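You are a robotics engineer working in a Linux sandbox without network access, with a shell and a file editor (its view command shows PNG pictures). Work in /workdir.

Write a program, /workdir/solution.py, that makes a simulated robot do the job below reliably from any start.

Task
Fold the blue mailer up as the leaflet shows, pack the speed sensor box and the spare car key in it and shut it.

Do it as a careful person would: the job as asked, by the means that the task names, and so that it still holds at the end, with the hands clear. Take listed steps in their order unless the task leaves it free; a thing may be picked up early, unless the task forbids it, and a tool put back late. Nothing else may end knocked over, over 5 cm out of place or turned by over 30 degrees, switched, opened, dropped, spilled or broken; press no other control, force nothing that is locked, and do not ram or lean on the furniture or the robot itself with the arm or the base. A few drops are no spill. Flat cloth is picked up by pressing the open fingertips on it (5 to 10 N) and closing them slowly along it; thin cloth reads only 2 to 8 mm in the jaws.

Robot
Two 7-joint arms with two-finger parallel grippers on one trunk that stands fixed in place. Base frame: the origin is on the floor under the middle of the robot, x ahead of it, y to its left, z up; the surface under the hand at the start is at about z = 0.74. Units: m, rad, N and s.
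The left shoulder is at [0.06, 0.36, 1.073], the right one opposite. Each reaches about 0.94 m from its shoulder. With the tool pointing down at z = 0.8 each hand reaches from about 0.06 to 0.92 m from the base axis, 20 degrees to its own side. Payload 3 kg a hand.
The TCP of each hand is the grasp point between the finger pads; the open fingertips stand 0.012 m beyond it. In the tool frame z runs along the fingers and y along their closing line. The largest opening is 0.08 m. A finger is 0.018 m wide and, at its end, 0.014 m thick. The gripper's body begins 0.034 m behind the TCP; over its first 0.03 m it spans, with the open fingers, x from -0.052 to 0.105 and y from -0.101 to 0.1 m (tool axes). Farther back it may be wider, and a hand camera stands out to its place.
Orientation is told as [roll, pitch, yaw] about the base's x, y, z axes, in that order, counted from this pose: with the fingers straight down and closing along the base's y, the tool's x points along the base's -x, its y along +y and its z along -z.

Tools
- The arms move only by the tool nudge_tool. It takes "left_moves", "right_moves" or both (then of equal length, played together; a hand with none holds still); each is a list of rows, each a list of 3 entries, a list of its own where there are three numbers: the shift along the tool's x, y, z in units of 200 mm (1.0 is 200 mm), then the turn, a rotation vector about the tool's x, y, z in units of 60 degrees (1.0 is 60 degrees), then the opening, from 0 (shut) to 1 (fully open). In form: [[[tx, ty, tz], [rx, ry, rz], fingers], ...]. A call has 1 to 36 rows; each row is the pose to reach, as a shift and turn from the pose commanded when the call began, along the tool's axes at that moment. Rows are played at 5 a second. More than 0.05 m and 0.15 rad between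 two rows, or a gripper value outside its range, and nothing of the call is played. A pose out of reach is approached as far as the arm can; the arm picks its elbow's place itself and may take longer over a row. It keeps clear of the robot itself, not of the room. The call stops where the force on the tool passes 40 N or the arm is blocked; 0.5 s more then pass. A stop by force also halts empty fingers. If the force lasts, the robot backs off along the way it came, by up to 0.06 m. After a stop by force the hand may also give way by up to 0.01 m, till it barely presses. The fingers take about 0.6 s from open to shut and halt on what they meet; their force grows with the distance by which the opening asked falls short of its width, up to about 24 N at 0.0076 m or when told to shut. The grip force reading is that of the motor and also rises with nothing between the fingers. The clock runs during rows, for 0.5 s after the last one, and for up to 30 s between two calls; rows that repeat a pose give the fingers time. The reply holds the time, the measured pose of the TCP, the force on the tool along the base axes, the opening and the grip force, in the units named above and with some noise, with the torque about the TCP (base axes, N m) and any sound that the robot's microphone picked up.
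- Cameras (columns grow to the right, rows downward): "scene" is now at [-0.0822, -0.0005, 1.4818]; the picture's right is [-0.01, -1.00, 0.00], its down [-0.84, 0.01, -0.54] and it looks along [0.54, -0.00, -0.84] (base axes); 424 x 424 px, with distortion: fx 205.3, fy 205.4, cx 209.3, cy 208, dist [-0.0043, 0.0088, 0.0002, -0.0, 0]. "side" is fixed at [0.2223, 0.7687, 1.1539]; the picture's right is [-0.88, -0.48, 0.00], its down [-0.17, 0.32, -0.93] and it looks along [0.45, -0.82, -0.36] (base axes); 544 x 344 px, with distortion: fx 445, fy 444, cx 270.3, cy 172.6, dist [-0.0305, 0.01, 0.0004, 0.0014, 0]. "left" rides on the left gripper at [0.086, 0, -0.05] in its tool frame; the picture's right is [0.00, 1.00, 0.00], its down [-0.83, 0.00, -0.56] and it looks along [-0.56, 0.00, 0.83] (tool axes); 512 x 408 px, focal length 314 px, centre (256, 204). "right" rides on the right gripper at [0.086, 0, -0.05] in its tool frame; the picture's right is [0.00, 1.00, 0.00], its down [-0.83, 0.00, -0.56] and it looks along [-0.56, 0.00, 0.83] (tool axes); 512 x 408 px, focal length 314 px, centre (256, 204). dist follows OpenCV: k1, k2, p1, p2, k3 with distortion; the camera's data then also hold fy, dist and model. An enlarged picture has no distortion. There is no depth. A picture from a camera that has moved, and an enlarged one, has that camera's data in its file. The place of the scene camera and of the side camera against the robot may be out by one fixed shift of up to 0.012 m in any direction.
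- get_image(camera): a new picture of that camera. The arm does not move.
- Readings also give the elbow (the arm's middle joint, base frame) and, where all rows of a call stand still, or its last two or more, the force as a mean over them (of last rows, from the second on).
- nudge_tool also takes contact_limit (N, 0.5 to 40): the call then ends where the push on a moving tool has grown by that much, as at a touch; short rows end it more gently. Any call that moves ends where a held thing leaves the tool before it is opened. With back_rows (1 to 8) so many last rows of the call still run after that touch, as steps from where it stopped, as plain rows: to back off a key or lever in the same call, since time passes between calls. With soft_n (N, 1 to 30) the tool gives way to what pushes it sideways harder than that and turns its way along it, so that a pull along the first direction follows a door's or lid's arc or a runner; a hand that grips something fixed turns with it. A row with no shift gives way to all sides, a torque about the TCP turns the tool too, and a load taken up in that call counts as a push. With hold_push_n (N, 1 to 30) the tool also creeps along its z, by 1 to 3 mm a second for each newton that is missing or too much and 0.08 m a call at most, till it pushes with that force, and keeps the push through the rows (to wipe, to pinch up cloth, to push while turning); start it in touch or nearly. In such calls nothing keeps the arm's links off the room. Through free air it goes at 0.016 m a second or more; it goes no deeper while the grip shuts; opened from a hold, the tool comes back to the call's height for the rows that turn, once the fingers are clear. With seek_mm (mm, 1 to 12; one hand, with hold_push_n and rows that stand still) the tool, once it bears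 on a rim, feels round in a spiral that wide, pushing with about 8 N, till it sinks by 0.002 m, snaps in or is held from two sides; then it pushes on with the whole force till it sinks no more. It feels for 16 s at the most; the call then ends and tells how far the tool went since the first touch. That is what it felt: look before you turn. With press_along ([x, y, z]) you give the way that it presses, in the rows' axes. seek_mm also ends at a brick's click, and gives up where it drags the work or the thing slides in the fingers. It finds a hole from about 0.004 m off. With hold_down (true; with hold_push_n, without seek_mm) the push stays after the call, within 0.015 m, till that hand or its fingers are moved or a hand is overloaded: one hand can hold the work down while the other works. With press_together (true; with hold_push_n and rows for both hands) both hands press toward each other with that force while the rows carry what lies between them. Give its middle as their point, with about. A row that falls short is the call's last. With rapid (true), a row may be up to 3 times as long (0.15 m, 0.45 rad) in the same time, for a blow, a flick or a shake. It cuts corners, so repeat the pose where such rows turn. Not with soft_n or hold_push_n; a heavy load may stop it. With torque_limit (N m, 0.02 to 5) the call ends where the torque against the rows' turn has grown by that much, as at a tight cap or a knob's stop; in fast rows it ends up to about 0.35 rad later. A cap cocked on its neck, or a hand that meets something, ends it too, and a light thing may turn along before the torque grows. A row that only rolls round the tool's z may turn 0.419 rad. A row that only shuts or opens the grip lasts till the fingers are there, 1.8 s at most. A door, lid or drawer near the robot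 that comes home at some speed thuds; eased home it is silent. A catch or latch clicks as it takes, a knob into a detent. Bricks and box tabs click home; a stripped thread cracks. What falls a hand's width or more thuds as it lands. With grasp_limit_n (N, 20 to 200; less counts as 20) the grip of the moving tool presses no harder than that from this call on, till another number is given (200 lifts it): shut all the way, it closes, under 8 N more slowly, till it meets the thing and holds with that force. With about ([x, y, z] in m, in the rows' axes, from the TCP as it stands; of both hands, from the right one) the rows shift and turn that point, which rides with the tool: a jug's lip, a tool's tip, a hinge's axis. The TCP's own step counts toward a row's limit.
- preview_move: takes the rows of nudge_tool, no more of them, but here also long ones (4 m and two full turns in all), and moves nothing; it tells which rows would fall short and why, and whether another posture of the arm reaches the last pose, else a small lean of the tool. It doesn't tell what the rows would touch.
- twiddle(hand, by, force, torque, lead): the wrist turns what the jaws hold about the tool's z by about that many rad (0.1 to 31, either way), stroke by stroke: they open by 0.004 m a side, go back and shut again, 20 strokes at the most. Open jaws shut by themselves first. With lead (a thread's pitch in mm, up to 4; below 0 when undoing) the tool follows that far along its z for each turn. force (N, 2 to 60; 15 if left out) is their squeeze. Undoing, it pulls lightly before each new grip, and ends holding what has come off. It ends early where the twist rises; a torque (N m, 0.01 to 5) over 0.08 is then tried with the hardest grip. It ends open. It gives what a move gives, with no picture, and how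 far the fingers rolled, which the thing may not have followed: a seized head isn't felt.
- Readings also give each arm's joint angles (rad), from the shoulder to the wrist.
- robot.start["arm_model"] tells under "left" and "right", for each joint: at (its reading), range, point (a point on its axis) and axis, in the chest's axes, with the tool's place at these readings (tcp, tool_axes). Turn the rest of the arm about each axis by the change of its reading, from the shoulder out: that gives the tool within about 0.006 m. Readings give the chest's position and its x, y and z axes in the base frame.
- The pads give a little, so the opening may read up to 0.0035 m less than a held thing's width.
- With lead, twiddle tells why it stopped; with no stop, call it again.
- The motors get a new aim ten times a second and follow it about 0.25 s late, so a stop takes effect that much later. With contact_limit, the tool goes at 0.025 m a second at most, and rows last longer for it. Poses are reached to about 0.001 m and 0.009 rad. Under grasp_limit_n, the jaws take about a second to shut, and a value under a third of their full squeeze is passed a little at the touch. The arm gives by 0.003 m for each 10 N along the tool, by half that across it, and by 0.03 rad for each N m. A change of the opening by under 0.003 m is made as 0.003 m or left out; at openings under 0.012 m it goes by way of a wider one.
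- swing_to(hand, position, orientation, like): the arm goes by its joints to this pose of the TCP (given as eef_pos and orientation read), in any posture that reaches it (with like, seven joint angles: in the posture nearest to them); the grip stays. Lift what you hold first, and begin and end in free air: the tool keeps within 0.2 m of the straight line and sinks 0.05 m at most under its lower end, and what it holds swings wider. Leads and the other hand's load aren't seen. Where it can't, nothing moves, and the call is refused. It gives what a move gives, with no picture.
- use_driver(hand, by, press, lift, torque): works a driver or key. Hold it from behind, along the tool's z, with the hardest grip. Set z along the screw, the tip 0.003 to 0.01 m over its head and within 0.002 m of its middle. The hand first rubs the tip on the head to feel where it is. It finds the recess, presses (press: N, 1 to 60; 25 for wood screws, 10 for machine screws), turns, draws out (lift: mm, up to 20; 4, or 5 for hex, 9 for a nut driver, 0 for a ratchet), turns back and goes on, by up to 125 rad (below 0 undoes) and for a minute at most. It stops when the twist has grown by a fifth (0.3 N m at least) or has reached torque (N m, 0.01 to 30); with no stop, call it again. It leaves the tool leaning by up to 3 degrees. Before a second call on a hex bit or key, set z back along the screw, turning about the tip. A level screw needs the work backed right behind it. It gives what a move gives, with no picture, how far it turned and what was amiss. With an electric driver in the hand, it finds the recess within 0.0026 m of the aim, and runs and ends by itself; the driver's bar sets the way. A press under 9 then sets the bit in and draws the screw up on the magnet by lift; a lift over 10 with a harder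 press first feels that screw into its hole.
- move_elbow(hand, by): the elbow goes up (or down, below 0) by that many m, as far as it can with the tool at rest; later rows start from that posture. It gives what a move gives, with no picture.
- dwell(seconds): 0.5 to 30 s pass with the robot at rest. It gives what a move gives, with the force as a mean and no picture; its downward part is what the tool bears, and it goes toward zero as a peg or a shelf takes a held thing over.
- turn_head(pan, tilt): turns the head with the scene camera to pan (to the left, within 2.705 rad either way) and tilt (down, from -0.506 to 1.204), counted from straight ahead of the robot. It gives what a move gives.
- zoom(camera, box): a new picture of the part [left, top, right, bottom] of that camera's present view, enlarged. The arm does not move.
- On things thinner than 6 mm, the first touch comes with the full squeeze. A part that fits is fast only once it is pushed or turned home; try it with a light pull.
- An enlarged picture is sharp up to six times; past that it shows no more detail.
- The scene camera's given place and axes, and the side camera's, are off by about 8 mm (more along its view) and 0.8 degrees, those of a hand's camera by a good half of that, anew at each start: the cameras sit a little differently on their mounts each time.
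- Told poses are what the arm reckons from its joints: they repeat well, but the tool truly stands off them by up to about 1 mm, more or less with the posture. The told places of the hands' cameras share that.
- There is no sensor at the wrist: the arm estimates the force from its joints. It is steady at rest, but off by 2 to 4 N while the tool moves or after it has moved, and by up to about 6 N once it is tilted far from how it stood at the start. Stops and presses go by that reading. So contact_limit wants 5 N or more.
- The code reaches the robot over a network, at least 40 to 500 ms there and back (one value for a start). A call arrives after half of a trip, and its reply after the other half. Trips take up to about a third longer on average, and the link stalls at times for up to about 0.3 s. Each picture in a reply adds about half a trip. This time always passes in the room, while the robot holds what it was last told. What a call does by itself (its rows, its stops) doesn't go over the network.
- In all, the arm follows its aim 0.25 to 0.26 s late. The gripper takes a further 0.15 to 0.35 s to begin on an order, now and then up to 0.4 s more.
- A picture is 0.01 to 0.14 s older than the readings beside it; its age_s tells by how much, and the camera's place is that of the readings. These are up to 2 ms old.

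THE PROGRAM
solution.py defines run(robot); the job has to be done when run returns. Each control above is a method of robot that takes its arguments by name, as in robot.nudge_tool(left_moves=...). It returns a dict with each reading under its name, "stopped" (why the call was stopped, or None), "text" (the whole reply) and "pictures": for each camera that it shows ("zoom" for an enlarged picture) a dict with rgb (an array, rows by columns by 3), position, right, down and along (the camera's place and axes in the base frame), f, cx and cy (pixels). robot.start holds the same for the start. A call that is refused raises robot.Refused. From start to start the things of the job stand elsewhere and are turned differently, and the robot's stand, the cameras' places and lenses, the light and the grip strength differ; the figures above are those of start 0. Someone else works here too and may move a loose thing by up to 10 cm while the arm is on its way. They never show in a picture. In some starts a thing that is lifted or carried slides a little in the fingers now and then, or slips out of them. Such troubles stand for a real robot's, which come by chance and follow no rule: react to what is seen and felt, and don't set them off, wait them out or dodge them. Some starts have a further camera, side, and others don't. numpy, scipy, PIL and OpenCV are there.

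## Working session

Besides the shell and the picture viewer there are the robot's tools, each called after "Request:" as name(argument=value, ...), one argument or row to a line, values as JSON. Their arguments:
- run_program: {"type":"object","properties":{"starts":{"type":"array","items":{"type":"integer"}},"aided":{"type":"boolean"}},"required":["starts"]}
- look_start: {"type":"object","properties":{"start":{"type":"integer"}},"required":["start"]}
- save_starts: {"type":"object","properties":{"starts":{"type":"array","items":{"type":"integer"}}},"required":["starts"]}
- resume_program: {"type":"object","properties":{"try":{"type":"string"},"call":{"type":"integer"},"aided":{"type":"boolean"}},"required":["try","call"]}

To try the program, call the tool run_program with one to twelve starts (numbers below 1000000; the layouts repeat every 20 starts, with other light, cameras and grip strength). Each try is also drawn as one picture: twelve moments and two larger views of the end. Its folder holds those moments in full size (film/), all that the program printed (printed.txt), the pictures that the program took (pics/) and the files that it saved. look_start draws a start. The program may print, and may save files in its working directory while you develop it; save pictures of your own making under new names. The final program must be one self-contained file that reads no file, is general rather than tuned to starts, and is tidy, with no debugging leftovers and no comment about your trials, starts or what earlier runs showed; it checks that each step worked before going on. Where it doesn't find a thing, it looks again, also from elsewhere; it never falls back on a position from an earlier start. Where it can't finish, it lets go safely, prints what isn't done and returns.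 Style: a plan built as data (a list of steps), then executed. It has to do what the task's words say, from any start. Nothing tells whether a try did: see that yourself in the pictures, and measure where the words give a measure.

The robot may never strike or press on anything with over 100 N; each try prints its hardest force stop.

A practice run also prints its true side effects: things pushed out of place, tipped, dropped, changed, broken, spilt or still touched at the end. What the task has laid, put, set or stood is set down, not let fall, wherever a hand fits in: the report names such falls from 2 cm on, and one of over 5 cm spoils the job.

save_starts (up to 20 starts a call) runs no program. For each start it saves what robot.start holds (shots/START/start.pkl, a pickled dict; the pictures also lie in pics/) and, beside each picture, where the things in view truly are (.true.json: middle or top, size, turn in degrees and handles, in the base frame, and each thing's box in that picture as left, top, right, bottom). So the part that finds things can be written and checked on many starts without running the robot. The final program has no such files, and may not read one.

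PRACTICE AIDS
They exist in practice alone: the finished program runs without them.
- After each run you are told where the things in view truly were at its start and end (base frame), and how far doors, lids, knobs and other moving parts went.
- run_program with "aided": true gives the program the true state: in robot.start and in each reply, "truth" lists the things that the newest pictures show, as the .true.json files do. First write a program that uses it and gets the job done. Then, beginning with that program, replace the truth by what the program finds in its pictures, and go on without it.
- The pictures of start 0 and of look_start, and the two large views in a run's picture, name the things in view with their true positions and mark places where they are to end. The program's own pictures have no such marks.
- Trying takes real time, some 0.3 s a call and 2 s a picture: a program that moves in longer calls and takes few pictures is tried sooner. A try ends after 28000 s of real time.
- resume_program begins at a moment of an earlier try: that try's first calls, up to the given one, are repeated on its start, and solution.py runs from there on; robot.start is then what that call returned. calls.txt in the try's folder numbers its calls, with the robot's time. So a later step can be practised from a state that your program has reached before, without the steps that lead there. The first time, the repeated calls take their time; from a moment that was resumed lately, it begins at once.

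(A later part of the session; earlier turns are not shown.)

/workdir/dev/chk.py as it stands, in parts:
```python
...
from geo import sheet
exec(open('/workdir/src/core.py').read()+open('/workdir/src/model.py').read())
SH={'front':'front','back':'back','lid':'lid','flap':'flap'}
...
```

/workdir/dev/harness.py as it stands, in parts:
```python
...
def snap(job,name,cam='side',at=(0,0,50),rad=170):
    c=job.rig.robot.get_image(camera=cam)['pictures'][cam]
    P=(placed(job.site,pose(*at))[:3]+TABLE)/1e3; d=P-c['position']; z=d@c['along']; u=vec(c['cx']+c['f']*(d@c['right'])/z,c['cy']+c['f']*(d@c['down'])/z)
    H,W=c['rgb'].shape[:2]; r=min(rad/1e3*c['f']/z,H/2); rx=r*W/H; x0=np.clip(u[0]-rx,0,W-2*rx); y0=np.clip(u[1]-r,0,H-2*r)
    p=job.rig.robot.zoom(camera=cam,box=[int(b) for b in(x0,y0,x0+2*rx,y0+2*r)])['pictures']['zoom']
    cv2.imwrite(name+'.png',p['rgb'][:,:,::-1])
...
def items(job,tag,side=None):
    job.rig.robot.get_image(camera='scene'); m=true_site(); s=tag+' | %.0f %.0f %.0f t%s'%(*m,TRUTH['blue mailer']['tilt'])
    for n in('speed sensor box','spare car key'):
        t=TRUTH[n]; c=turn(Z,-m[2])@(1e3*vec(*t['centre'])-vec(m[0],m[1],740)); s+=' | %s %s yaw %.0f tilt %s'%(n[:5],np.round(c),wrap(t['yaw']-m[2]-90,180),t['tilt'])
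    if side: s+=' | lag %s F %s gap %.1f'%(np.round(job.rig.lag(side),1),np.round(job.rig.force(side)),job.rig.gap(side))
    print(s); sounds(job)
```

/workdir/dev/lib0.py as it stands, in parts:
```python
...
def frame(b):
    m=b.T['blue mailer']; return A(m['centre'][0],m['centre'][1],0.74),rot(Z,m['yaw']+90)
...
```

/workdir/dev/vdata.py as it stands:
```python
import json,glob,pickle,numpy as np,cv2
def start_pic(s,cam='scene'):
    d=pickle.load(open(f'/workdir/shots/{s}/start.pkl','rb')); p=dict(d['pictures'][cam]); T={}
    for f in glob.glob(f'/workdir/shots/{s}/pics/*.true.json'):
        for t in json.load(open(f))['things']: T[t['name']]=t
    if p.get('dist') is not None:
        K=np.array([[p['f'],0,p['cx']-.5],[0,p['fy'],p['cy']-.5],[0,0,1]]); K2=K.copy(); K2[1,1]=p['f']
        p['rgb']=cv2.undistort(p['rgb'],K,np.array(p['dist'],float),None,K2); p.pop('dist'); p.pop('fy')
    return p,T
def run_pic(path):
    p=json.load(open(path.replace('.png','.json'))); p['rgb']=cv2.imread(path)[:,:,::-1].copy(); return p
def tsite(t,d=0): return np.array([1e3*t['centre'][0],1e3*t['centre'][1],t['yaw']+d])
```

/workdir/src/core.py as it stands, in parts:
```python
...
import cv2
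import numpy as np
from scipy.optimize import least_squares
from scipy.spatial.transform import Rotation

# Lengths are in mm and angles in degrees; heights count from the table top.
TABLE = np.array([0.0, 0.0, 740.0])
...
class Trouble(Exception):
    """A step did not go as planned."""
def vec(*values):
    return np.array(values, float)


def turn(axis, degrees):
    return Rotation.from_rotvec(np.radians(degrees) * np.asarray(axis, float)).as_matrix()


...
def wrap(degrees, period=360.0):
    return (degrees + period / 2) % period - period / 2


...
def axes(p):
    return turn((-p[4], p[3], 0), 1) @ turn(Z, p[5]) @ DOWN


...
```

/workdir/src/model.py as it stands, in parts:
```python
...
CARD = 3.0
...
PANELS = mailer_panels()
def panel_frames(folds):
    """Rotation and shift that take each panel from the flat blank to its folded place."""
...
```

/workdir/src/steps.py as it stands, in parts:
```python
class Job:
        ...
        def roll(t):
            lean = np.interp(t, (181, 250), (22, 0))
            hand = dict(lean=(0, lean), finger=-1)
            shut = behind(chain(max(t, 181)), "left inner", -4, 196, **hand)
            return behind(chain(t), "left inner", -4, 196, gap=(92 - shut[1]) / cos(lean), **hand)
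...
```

View /workdir/pics/m.png

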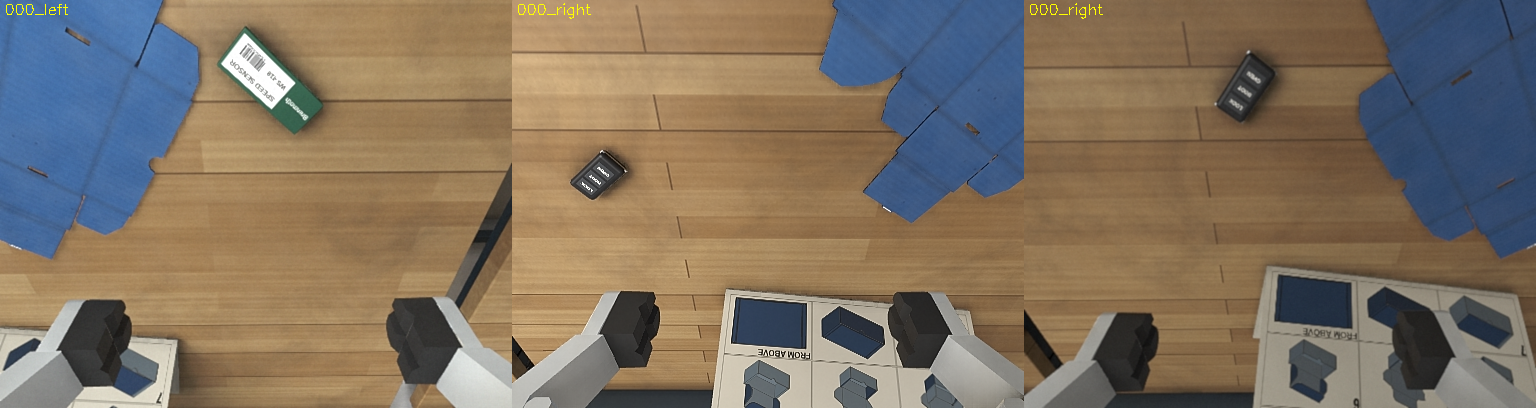

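```bash
cd /workdir && cat > src/vision.py <<'E'

# ---------------------------------------------------------------- seeing
# Things are measured by drawing them as a camera would see them and
# adjusting the drawing till it covers the right colours in the picture.
WOOD = vec(125, 100, 73)                  # the table top under white light
MAP_CORNER, MAP_SIZE = vec(250, -560), vec(760, 1120)
FINE = 2                                  # drawings have this many pixels to one of the picture


class View:
    """A picture, sorted by colour, with its camera and the part of it that the arms leave free."""

    def __init__(self, picture, error=np.zeros(6), limbs=(), rows=None):
        rgb = cv2.GaussianBlur(picture["rgb"][:rows].astype(np.float32), (0, 0), 0.6)
        warm = rgb[..., 0] > 1.3 * rgb[..., 2] + 4
        if warm.mean() < 0.02:
            raise Trouble("the table is not in view")
        red, green, blue = cv2.split((rgb * WOOD / np.median(rgb[warm], 0)).astype(np.float32))
        cool = (blue - red) / (blue + red + 12)
        self.blue = np.clip((cool - 0.09) / 0.16, 0, 1) * (blue > green)
        self.wood = np.clip((-cool - 0.05) / 0.12, 0, 1)
        self.green = (green > 1.25 * red + 4) & (green > blue)
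        self.light = green
        self.picture = picture
        self.correct(error)
        hidden = self.canvas()
        for *ends, radius in limbs:
            beads = np.linspace(*ends, 12)
            for centre, depth in zip(self.project(beads), (beads - self.eye) @ self.frame[2]):
                if depth > radius:
                    cv2.circle(hidden, tuple(map(int, FINE * centre)), int(FINE * radius * picture["f"] / depth), 255, -1)
        self.free = 1 - self.shrunk(hidden)

    def correct(self, error):
        """Puts the camera off its told place by error: a shift and a turn in its own axes."""
        told = np.array([self.picture[key] for key in ("right", "down", "along")])
        self.eye = 1000 * vec(*self.picture["position"]) - TABLE + error[:3] @ told
        self.frame = turn(error[3:], 1) @ told

    def project(self, points):
        local = (points - self.eye) @ self.frame.T
        return local[..., :2] / np.maximum(local[..., 2:], 1) * self.picture["f"] + (self.picture["cx"], self.picture["cy"])

    def canvas(self):
        return np.zeros(FINE * np.array(self.blue.shape), np.uint8)

    def shrunk(self, canvas):
        return cv2.resize(canvas, self.blue.shape[::-1], interpolation=cv2.INTER_AREA).astype(np.float32) / 255

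    def paint(self, canvas, points, value):
        """Fills the outline of a convex body."""
        corners = np.round(16 * (FINE * self.project(points) - 0.5)).astype(np.int32)
        cv2.fillConvexPoly(canvas, cv2.convexHull(corners), value, shift=4)

    def from_above(self, layer, step, height=0):
        """A layer of the picture as a map of the table, with x down its rows and y along them."""
        x, y = np.meshgrid(*[np.arange(0, size, step) for size in MAP_SIZE], indexing="ij")
        pixels = self.project(np.dstack([x + MAP_CORNER[0], y + MAP_CORNER[1], np.full(x.shape, height)])) - 0.5
        return cv2.remap(layer.astype(np.float32), pixels.astype(np.float32), None, cv2.INTER_LINEAR)


def cut_edges():
    """For each panel, short pieces of its rim that are no creases: their ends and outward normals."""
    outlines = {name: np.array(panel[3], np.float32) for name, panel in PANELS.items()}
    edges = {}
    for name, outline in outlines.items():
        pieces = []
        for first, last in zip(outline, np.roll(outline, -1, 0)):
            length = np.linalg.norm(last - first)
            normal = vec(last[1] - first[1], first[0] - last[0]) / length
            normal *= np.sign(normal @ (first - outline.mean(0)))
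            ends = np.linspace(first, last, int(length / 8) + 2)
            for a, b in zip(ends, ends[1:]):
                beyond = tuple(map(float, (a + b) / 2 + 0.5 * normal))
                if all(cv2.pointPolygonTest(other, beyond, False) < 0 for other in outlines.values()):
                    pieces.append([(*a, 0), (*b, 0), (*b, CARD), (*a, CARD), (*normal, 0)])
        edges[name] = np.array(pieces).reshape(-1, 5, 3)
    return edges


CUT_EDGES = cut_edges()


def draw_mailer(view, site, folds):
    """Where the view shows blue card: on the panels, but not on their cut edges."""
    canvas, heading = view.canvas(), turn(Z, site[2])
    frames = {name: (heading @ spin, heading @ shift + (site[0], site[1], 0))
              for name, (spin, shift) in panel_frames(folds).items()}
    pieces = []
    for name, (spin, shift) in frames.items():
        view.paint(canvas, np.array([(u, v, w) for u, v in PANELS[name][3] for w in (0, CARD)]) @ spin.T + shift, 255)
        own = CUT_EDGES[name] @ spin.T
        own[:, :4] += shift
        pieces.append(own[np.einsum("ij,ij->i", own[:, 4], view.eye - own[:, 0]) > 0])
    pieces = np.concatenate(pieces)
    middles = pieces[:, :4].mean(1) + 0.5 * pieces[:, 4]
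    shown = np.ones(len(pieces), bool)
    for name, (spin, shift) in frames.items():
        near, far = (middles - shift) @ spin - CARD / 2 * Z, (view.eye - shift) @ spin - CARD / 2 * Z
        crossing = near[:, :2] + (far - near)[:, :2] * near[:, 2:] / (near[:, 2:] - far[2])
        outline = np.array(PANELS[name][3])
        along, out = np.roll(outline, -1, 0) - outline, crossing[:, None] - outline
        hand = along[:, 0] * out[..., 1] - along[:, 1] * out[..., 0]
        shown &= ~((near[:, 2] * far[2] < 0) & ((hand > 0).all(1) | (hand < 0).all(1)))
    for piece in pieces[shown]:
        view.paint(canvas, piece[:4], 0)
    return view.shrunk(canvas)


def draw_block(view, site, size):
    canvas = view.canvas()
    corners = np.array([(x, y, z) for x in (-0.5, 0.5) for y in (-0.5, 0.5) for z in (0, 1)]) * size
    view.paint(canvas, corners @ turn(Z, site[2]).T + (site[0], site[1], 0), 255)
    return view.shrunk(canvas)


def align(differences, guess, spread, nudge, scales=(8, 4, 2, 1)):
    """The values near guess (within about spread) that make the difference pictures smallest.

    A change of a value by its nudge moves the drawing by about a pixel."""
    def misfit(values, scale):
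        small = [cv2.resize(image, None, fx=1 / scale, fy=1 / scale, interpolation=cv2.INTER_AREA)
                 for image in differences(values)]
        return np.concatenate([scale * cv2.GaussianBlur(image, (0, 0), 1).ravel() for image in small]
                              + [2 * (values - guess) / spread])

    values = guess.copy()
    for scale in scales:
        for _ in range(4):
            steps = np.diag(nudge * scale / 2)
            slopes = np.array([(misfit(values + step, scale) - misfit(values - step, scale)) / 2 for step in steps])
            change = -np.linalg.solve(slopes @ slopes.T, slopes @ misfit(values, scale))
            values = values + np.clip(change, -4, 4) @ steps
            if abs(change).max() < 0.5:
                break
    return values


def search_mailer(view, folds, headings):
    """The rough site of the mailer anywhere on the table."""
    step, reach, middle = 4, 70, vec(590, 0)
    row, column = ((middle - MAP_CORNER) / step).astype(int)
    table = np.pad(view.from_above((2 * view.blue - 1) * view.free, step), reach)
    found = []
    for heading in headings:
        drawing = view.from_above(draw_mailer(view, (*middle, heading), folds), step)
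        pattern = drawing[row - reach:row + reach + 1, column - reach:column + reach + 1]
        _, score, _, place = cv2.minMaxLoc(cv2.matchTemplate(table, pattern, cv2.TM_CCORR))
        found.append((score, *(MAP_CORNER + step * vec(*place[::-1])), heading))
    return vec(*max(found)[1:])


def mismatch(view, drawing):
    """The share of a drawing of the mailer that lies on bare wood."""
    return (drawing * view.wood * view.free).sum() / max((drawing * view.free).sum(), 1)


def fit_mailer(view, site, folds, loose):
    """The site and the folds that fit the view; loose maps each fold in doubt to the angles that it may have."""
    names = list(loose)

    def differences(values):
        drawing = draw_mailer(view, values[:3], {**folds, **dict(zip(names, values[3:]))})
        return [(drawing - view.blue) * view.free]

    values = vec(*site, *[folds.get(name, 0) for name in names])
    spread, nudge = vec(30, 30, 10, *[10] * len(names)), vec(1, 1, 0.4, *[1] * len(names))
    for scales in ((8, 4), (2, 1)):
        for index, name in enumerate(names, 3):
            trials = [np.where(np.arange(len(values)) == index, angle, values) for angle in (values[index], *loose[name])]
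            values = min(trials, key=lambda trial: (cv2.GaussianBlur(differences(trial)[0], (0, 0), 2) ** 2).sum())
        values = align(differences, values, spread, nudge, scales)
    return values[:3], {**folds, **dict(zip(names, values[3:]))}


def find_edge(view):
    """The x of the table's front edge: where its dark face ends and its top begins."""
    wood, light = view.from_above(view.wood, 1), view.from_above(view.light, 1)
    blue = view.from_above(view.blue, 1)
    edges = []
    for y in range(-360, 360, 40):
        strip = np.s_[:, int(y - MAP_CORNER[1]):int(y - MAP_CORNER[1]) + 40]
        start = np.argmax(np.convolve(wood[strip].mean(1) > 0.6, np.ones(40), "valid") > 39)
        if start and blue[strip][start - 10:start + 50].max() < 0.5:
            rise = np.gradient(np.median(light[strip], 1))[start + 6:start + 40]
            edges.append((y + 20, MAP_CORNER[0] + start + 6 + np.argmax(rise)))
    if len(edges) < 5:
        raise Trouble("the table's edge is not in view")
    return theilslopes(*np.array(edges).T[::-1], method="joint").intercept


def find_item(view, size, green, edge):
    """The rough site of a thing of that size that lies on the table and is, or is not, green."""
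    step = 2
    foreign = view.from_above((1 - view.wood) * (1 - view.blue) * view.free, step, size[2] / 2) > 0.5
    foreign[:int((edge + 10 - MAP_CORNER[0]) / step)] = False
    foreign = cv2.morphologyEx(foreign.astype(np.uint8), cv2.MORPH_OPEN, np.ones((7, 7), np.uint8))
    greens = view.from_above(view.green, step, size[2] / 2)
    count, labels = cv2.connectedComponents(foreign)
    found = []
    for label in range(1, count):
        spot = labels == label
        (x, y), sides, angle = cv2.minAreaRect((np.argwhere(spot) * step + MAP_CORNER).astype(np.float32))
        doubt = abs(max(sides) - size[0] - 3) + abs(min(sides) - size[1] - 5)
        if doubt < 28 and (greens[spot].mean() > 0.12) == green:
            found.append((doubt, x, y, angle + 90 * (sides[1] > sides[0])))
    return vec(*min(found)[1:]) if found else None


def fit_item(view, site, size):
    foreign = (1 - view.wood) * (1 - view.blue)
    return align(lambda values: [(draw_block(view, values, size) - foreign) * view.free],
                 site, vec(20, 20, 20), vec(1, 1, 1.5), (4, 2, 1))
E
sed -i 's/^from scipy.optimize import least_squares$//' src/core.py && python3 - <<'E'
import re
s=open('/workdir/src/core.py').read()
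s=s.replace("import numpy as np\n\nfrom scipy.spatial.transform import Rotation\n","import numpy as np\nfrom scipy.spatial.transform import Rotation\nfrom scipy.stats import theilslopes\n")
open('/workdir/src/core.py','w').write(s)
E
head -8 src/core.py
cat > dev/v.py <<'E'
import sys,time; sys.path[:0]=['/workdir/dev']
from vdata import *
exec(''.join(open('/workdir/src/%s.py'%n).read() for n in('core','model','vision')))
np.set_printoptions(precision=1,suppress=True,linewidth=200)
def overlay(view,drawing):
    im=np.ascontiguousarray(view.picture['rgb'][:len(drawing),:,::-1]).astype(np.float32); im=np.clip(im*1.3,0,255)*(0.5+0.5*view.free[...,None])
    d=(drawing-view.blue)*view.free
    im=im*(1-abs(d)[...,None])+np.maximum(d,0)[...,None]*(0,0,255)+np.maximum(-d,0)[...,None]*(0,255,0)
    return im.astype(np.uint8)
def tile(ims,cols,path='/workdir/pics/m.png',k=1):
    H=max(i.shape[0] for i in ims); W=max(i.shape[1] for i in ims); M=np.zeros(((len(ims)+cols-1)//cols*H,cols*W,3),np.uint8)
    for n,i in enumerate(ims): M[n//cols*H:n//cols*H+i.shape[0],n%cols*W:n%cols*W+i.shape[1]]=i
    cv2.imwrite(path,cv2.resize(M,None,fx=k,fy=k,interpolation=cv2.INTER_AREA) if k!=1 else M)
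E
cat > /tmp/t1.py <<'E'
exec(open('/workdir/dev/v.py').read())
for s in range(20):
    p,T=start_pic(s); t0=time.time(); v=View(p); m=tsite(T['blue mailer'],90)
    r=search_mailer(v,{},range(0,360,6)); t1=time.time()
    f,_=fit_mailer(v,r,{},{}); t2=time.time()
    try: e=find_edge(v)
    except Trouble: e=0
    d=lambda a,b,per=360: None if a is None else np.r_[a[:2]-b[:2],wrap(a[2]-b[2],per)]
    print(s,d(r,m),d(f,m),'mis %.2f'%mismatch(v,draw_mailer(v,f,{})),'edge %.0f'%(e-(f-m)[0]),d(find_item(v,vec(100,40,20),True,e),tsite(T['speed sensor box']),180),d(find_item(v,vec(68,36,16),False,e),tsite(T['spare car key']),180),'%.1f %.1f'%(t1-t0,t2-t1))
E
python3 /tmp/t1.py
```

```text
import re

import cv2
import numpy as np
from scipy.spatial.transform import Rotation
from scipy.stats import theilslopes

# Lengths are in mm and angles in degrees; heights count from the table top.
0 [-3.  4. -3.] [-2.1 -1.6 -0.3] mis 0.00 edge 410 [3.8 2.2 0.8] [-2.7 -5.1 -3. ] 0.4 0.2
1 [-7.  0. -3.] [-7.9 -0.3 -0.9] mis 0.00 edge 468 [3.4 1.  0. ] [-12.3  -0.2   0.8] 0.4 0.2
2 [ -5. -10.  -1.] [-5.4 -7.6 -0.3] mis 0.00 edge 417 [-0.  -3.5 -2.5] None 0.4 0.2
3 [  5. -11.   1.] [ 5.2 -6.9 -0.6] mis 0.00 edge 413 [16.7 -2.3 -1.8] [ 0.5 -8.2 -2. ] 0.4 0.3
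4 [2. 3. 1.] [3.1 3.3 0.1] mis 0.00 edge 466 [ 8.2  4.1 -1.5] None 0.4 0.3
5 [0. 2. 0.] [0.5 2.  0. ] mis 0.00 edge 415 [4.9 6.3 1.4] [ 5.2 -0.4 -1.4] 0.4 0.3
6 [22.  3. -2.] [21.9  2.3  0.5] mis 0.00 edge 411 [23.3  3.9 -0.4] [ 26.  -3. -15.] 0.4 0.3
7 [-17.  17.  -2.] [-12.   15.5  -0.9] mis 0.03 edge 420 [-7.5  6.5  0.5] [-14.  22.   4.] 0.4 0.3
8 [-2.  2.  3.] [0.3 4.9 0.6] mis 0.00 edge 463 [3. 9. 4.] [415. 523.  62.] 0.4 0.3
9 [-14.   0.   1.] [-12.1  -1.2   0.2] mis 0.00 edge 475 [ 0.8 -1.4  4.2] None 0.4 0.3
10 [-22. -14.  -4.] [-19.5 -16.6  -1.3] mis 0.01 edge 469 [-10.2 -25.1   0.5] None 0.4 0.4
11 [13. -7.  1.] [10.  -6.7  0.8] mis 0.00 edge 408 [14.2  5.  -0.1] [ 19. -16.  10.] 0.4 0.2
12 [  7. -20.  -3.] [  4.5 -20.   -1.4] mis 0.00 edge 466 [ 15.6 -19.1  -1.7] [181.4 183.4  27.5] 0.4 0.4
13 [-11.  -2.  -2.] [-6.9 -4.3 -0.9] mis 0.00 edge 415 [ 0.2 -4.3 -2.3] [-11.  -7.   0.] 0.4 0.2
14 [14. 26. -2.] [12.7 25.5  0.2] mis 0.00 edge 513 None None 0.4 0.2
15 [ 31. -20.   3.] [ 32.  -16.8   0.8] mis 0.00 edge 472 [28.6 -9.9  0.7] [303. 642.  51.] 0.4 0.2
16 [-17. -10.  -1.] [-12.2  -7.7  -0. ] mis 0.01 edge 517 [-11. -10.   4.] None 0.4 0.4
17 [ 2. -3. -1.] [ 3.9 -4.  -0.9] mis 0.00 edge 412 [11.5  3.8  2.5] None 0.4 0.2
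18 [ 2.  4. -1.] [ 3.7  3.3 -0.7] mis 0.01 edge 416 [ 9.5 -2.5  0. ] [222. 546. -15.] 0.4 0.2
19 [-2.  1. -2.] [-0.1 -2.3 -0.4] mis 0.00 edge 417 [10.6  0.4  0. ] [347. -17. -36.] 0.4 0.2
```

```bash
cd /workdir && for n in 7 8 9 10 12 13; do echo "## x$n"; cat dev/x$n.py; done; for r in 026 035 038 042 043 046; do echo "# $r"; grep -v '^ *$' runs/${r}_start17/printed.txt | grep '==\|marks' | cut -c1-200; done; sed -n '/^def test/,$p' runs/035_start17/solution.py; sed -n '/^def test/,$p' runs/038_start17/solution.py;  sed -n '/^def test/,$p' runs/042_start17/solution.py
```

```text
## x7
def test(job):
    rig=job.rig; job.look(); K='front back lid fearL bearL outerL topL innerL'; s=1
    job.help(s,30,shifted(on_front_wall(88,0),z=-3)); job.look(); tell(job,'start')
    steps(job,('fold_ears',s))
    mark('upright')
    def over(a,r=150): return behind({'back':a},'back',HALF_DEPTH+r,70,lean=(25,25),yaw=-35)
    job.work(s,pose(150,230,170,lean=(25,25),yaw=-35),over(66),60,over(80),over(91)); brief(job,'push',K,s)
    job.work(s,30,over(85),100,over(68),220,pose(150,230,170,lean=(25,25),yaw=-35),pose(20,260,130,lean=(0,40),gap=80)); job.look(); brief(job,'free',K,s)
    steps(job,('raise_side',s))
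    if job.folds['left outer']<20: return
    steps(job,('roll_side',s))
    mark('pinch')
    for g in(20,16,12,0):
        job.work(s,30,pose(-4,90-g/2-(5 if g==0 else 0),24,gap=g),pose(-4,90-g/2-(5 if g==0 else 0),24,gap=g)); brief(job,'pinch%d'%g,K,s)
    mark('press')
    job.work(s,10,pose(-4,85,16,gap=0)); brief(job,'down',K,s)
    job.work(s,30,pose(-4,85,22,gap=0),pose(-4,78,22,gap=40)); brief(job,'open',K,s)
    job.work(s,100,pose(-4,78,100,gap=40),220,pose(0,200,160,gap=40)); job.look(); tell(job,'off',s); snap(job,'b'); snap(job,'c','scene')
## x8
def test(job):
    rig=job.rig; job.look(); s=1
    # camera looks along (-0.56,0,0.83) tool from (86,0,-50)
    job.work(s,pose(60,110,60,lean=(-34,0),gap=80)); job.look()
    snap(job,'slot','left',at=(0,82,3),rad=32)
    job.work(s,pose(60,200,60,lean=(-34,0),gap=80))
    snap(job,'tab','left',at=(0,214,3),rad=32)
    job.work(s,pose(0,230,25,lean=(0,50),yaw=-90,gap=80))
    snap(job,'tab2','left',at=(0,214,3),rad=32)
    snap(job,'slot2','left',at=(0,82,3),rad=45)
## x9
def test(job):
    rig=job.rig; job.look(); K='outerL topL innerL'; s=1
    job.work(s,30,pose(-4,80,24,gap=20))
    for g in(12,11,10,9):
        p=pose(-4,90.5-g/2,23,gap=16); job.work(s,30,p,p)
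        p=pose(-4,90.5-g/2,23,gap=g)
        job.work(s,30,p,p,p); brief(job,'pinch%d'%g,K,s); print('   ff',rig.reading['left_finger_force'])
        job.work(s,6,shifted(p,z=-8)); brief(job,' down',K,s)
        job.work(s,10,p); brief(job,' up',K,s)
        if true_angles()['topL']>80 and true_angles()['innerL']>85: break
    mark('press')
    job.work(s,30,pose(-4,85,23,gap=30),pose(-4,85,25,gap=30)); brief(job,'open',K,s)
    job.work(s,100,pose(-4,85,100,gap=40),220,pose(0,200,160,gap=40)); job.look(); tell(job,'off',s); snap(job,'b'); snap(job,'c','scene')
## x10
def test(job):
    rig=job.rig; job.look()
    steps(job,('stand_back',-1),('raise_side',-1),('roll_side',-1),('lock_side',-1))
    snap(job,'a','scene')
    steps(job,('swap',1),('raise_side',1),('roll_side',1),('lock_side',1))
    snap(job,'b'); snap(job,'c','scene')
## x12
def test(job):
    rig=job.rig; job.look()
    steps(job,('fold_wing',1),('drop_front',1),('take_side',-1),('fold_wing',-1),('fold_flap',-1),('drop_side',-1))
    steps(job,('shut',-1))
    rig.wait(10); job.look(); tell(job,'10 s')
    snap(job,'b'); snap(job,'c','scene')
## x13
def test(job):
    rig=job.rig; job.look()
    steps(job,('shut',-1))
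    rig.wait(10); job.look(); tell(job,'10 s')
    snap(job,'b'); snap(job,'c','scene')
# 026
== raise_back t47 front -2 back 44 flap 1 | 454 -1 -1
== fold_front t74 front 77 back 43 flap 1 | 457 -1 -2
marks {'raise_back': 15, 'fold_front': 24, 'fold_back': 31, 'end': 39}
# 035
== fold_back t111 front 77 back 89 lid 2 bearL -17 bearR -17 | 456 0 -2
== fold_ears1 t147 front 90 back 74 fearL 73 bearL 67 bearR -17 | 571 -1 0
== fold_ears-1 t189 front 90 back 82 fearL 73 bearL 67 fearR 74 bearR 78 | 572 1 0
== raise_side-1 t203 front 89 back 81 fearL 73 bearL 67 topL 1 fearR 74 bearR 78 outerR 5 topR 19 innerR -1 | 574 2 0
== roll_side-1 t217 front 93 back 81 fearL 73 bearL 67 topL 1 fearR 78 bearR 78 topR 19 innerR -1 | 572 3 1
marks {'fold_back': 32, 'take': 46, 'fold_ears1': 50, 'fold_ears-1': 62, 'raise_side-1': 70, 'roll_side-1': 77, 'pinch': 84, 'end': 89}
# 038
== fold_ears1 t155 front 88 back 72 fearL 92 bearL 87 wingL -1 bearR -14 | 570 0 0
== raise_side1 t178 front 78 back 86 flap -1 fearL 92 bearL 87 wingL -1 outerL 39 topL 1 innerL 1 bearR -14 topR 1 | 570 1 0
== roll_side1 t194 front 90 back 86 flap -1 fearL 92 bearL 90 wingL -1 outerL 90 topL 99 innerL 59 bearR -14 topR 1 | 571 1 0
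marks {'fold_ears1': 53, 'upright': 60, 'raise_side1': 63, 'roll_side1': 69, 'pinch': 78, 'press': 84, 'end': 92}
# 042
== swap-1 t172 front 88 back 73 fearL 92 bearL 87 wingL -1 bearR -14 | 570 1 0
== fold_ears-1 t206 front 87 back 68 fearL 92 bearL 87 wingL -1 fearR 94 bearR 89 wingR -1 | 572 2 0
marks {'swap-1': 61, 'fold_ears-1': 68, 'stand_back-1': 75, 'end': 80}
# 043
== stand_back-1 t220 front 88 back 89 fearL 92 bearL 87 wingL -1 fearR 94 bearR 89 wingR -1 | 571 2 0
== raise_side-1 t230 front 88 back 88 fearL 92 bearL 87 wingL -1 topL 1 fearR 94 bearR 89 wingR -1 outerR 38 topR 1 innerR 1 | 573 4 0
== roll_side-1 t241 front 90 back 87 fearL 92 bearL 87 wingL -1 topL 1 fearR 90 bearR 90 wingR -1 outerR 89 topR 98 innerR 61 | 574 6 0
== lock_side-1 t265 front 90 back 88 fearL 92 bearL 87 wingL -1 topL 1 fearR 90 bearR 90 wingR -1 outerR 90 topR 81 innerR 99 | 573 5 0
== swap1 t279 front 90 back 89 fearL 92 bearL 87 wingL -1 fearR 90 bearR 89 wingR -1 outerR 90 topR 81 innerR 99 | 571 5 -1 z2 tilt2
== raise_side1 t291 front 90 back 89 fearL 92 bearL 87 wingL -1 outerL 39 topL 1 innerL 1 fearR 90 bearR 89 wingR -1 outerR 90 topR 81 innerR 99 | 572 4 -1 z2 tilt1
== roll_side1 t302 front 90 back 89 fearL 91 bearL 90 wingL -1 outerL 90 topL 99 innerL 58 fearR 90 bearR 89 wingR -1 outerR 90 topR 81 innerR 99 | 573 3 -1
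== lock_side1 t315 front 90 back 89 fearL 89 bearL 89 wingL -1 outerL 90 topL 85 innerL 94 fearR 90 bearR 90 wingR -1 outerR 90 topR 81 innerR 99 | 573 4 -1
marks {'stand_back-1': 76, 'raise_side-1': 79, 'roll_side-1': 85, 'lock_side-1': 90, 'swap1': 105, 'raise_side1': 111, 'roll_side1': 117, 'lock_side1': 122, 'end': 133}
# 046
== fold_wing1 t335 front 90 back 90 lid -1 fearL 89 bearL 89 wingL 94 outerL 90 topL 85 innerL 94 fearR 90 bearR 90 wingR -1 outerR 90 topR 81 innerR 99 | 573 4 -1
== drop_front1 t339 front 90 back 90 fearL 89 bearL 89 wingL 94 outerL 90 topL 85 innerL 94 fearR 90 bearR 90 wingR -1 outerR 90 topR 81 innerR 99 | 571 4 -1
== take_side-1 t344 front 90 back 90 fearL 89 bearL 89 wingL 94 outerL 90 topL 85 innerL 95 fearR 90 bearR 90 wingR -1 outerR 90 topR 81 innerR 99 | 571 4 -1
== fold_wing-1 t363 front 90 back 89 lid -1 fearL 89 bearL 89 wingL 94 outerL 90 topL 85 innerL 95 fearR 90 bearR 90 wingR 93 outerR 90 topR 81 innerR 99 | 571 4 -1
== fold_flap-1 t378 front 90 back 90 lid 2 flap 57 fearL 89 bearL 89 wingL 94 outerL 90 topL 86 innerL 95 fearR 90 bearR 90 wingR 93 outerR 90 topR 81 innerR 99 | 571 4 -1
== drop_side-1 t381 front 90 back 90 lid 2 flap 57 fearL 89 bearL 89 wingL 94 outerL 90 topL 85 innerL 94 fearR 90 bearR 90 wingR 93 outerR 90 topR 81 innerR 99 | 571 4 -1
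== shut-1 t413 front 90 back 91 lid 49 flap 49 fearL 89 bearL 89 wingL 94 outerL 90 topL 85 innerL 94 fearR 90 bearR 90 wingR 93 outerR 90 topR 81 innerR 99 | 620 7 -1
marks {'fold_wing1': 134, 'drop_front1': 141, 'take_side-1': 143, 'fold_wing-1': 145, 'fold_flap-1': 152, 'drop_side-1': 157, 'shut-1': 159, 'end': 197}
def test(job):
    rig=job.rig; job.look(); K='front back lid fearR bearR outerR topR innerR'
    steps(job,'fold_back')
    job.release(-1,100); job.look()
    mark('take')
    job.take_front(1); job.carry(1,(570,0,0)); job.stand_front(1); tell(job,'stood',-1)
    steps(job,('fold_ears',1))
    job.work(1,pose(0,260,200))
    job.drop_front(1); job.look(); tell(job,'dropped')
    job.take_front(-1); job.stand_front(-1); s=-1
    steps(job,('fold_ears',-1))
    job.work(s,pose(20,260,130,lean=(0,40),gap=80))
    steps(job,('raise_side',s),('roll_side',s))
    mark('pinch')
    for g in(20,16,12,0):
        job.work(s,30,pose(-4,90-g/2-(5 if g==0 else 0),24,gap=g),pose(-4,90-g/2-(5 if g==0 else 0),24,gap=g)); brief(job,'pinch%d'%g,K,s)
    job.work(s,10,pose(-4,85,16,gap=0)); brief(job,'down',K,s)
    job.work(s,30,pose(-4,85,22,gap=0),pose(-4,78,22,gap=40)); brief(job,'open',K,s)
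    job.work(s,100,pose(-4,78,100,gap=40),220,pose(0,200,160,gap=40)); job.look(); tell(job,'off',s); snap(job,'b'); snap(job,'c','scene')
def test(job):
    rig=job.rig; job.look(); K='front back lid fearL bearL outerL topL innerL'; s=1
    job.help(s,30,shifted(on_front_wall(88,0),z=-3)); job.look(); tell(job,'start')
    steps(job,('fold_ears',s))
    mark('upright')
    def over(a,r=150): return behind({'back':a},'back',HALF_DEPTH+r,70,lean=(25,25),yaw=-35)
    job.work(s,pose(150,230,170,lean=(25,25),yaw=-35),over(66),60,over(80),over(91)); brief(job,'push',K,s)
    job.work(s,30,over(85),100,over(68),220,pose(150,230,170,lean=(25,25),yaw=-35),pose(20,260,130,lean=(0,40),gap=80)); job.look(); brief(job,'free',K,s)
    steps(job,('raise_side',s))
    if job.folds['left outer']<20: return
    steps(job,('roll_side',s))
    mark('pinch')
    for g in(20,16,12,0):
        job.work(s,30,pose(-4,90-g/2-(5 if g==0 else 0),24,gap=g),pose(-4,90-g/2-(5 if g==0 else 0),24,gap=g)); brief(job,'pinch%d'%g,K,s)
    mark('press')
    job.work(s,10,pose(-4,85,16,gap=0)); brief(job,'down',K,s)
    job.work(s,30,pose(-4,85,22,gap=0),pose(-4,78,22,gap=40)); brief(job,'open',K,s)
    job.work(s,100,pose(-4,78,100,gap=40),220,pose(0,200,160,gap=40)); job.look(); tell(job,'off',s); snap(job,'b'); snap(job,'c','scene')
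def test(job):
    rig=job.rig; job.look()
    steps(job,('swap',-1),('fold_ears',-1),('stand_back',-1),('raise_side',-1),('roll_side',-1),('lock_side',-1))
    snap(job,'a','scene')
    steps(job,('swap',1),('raise_side',1),('roll_side',1),('lock_side',1))
    snap(job,'b'); snap(job,'c','scene')
```

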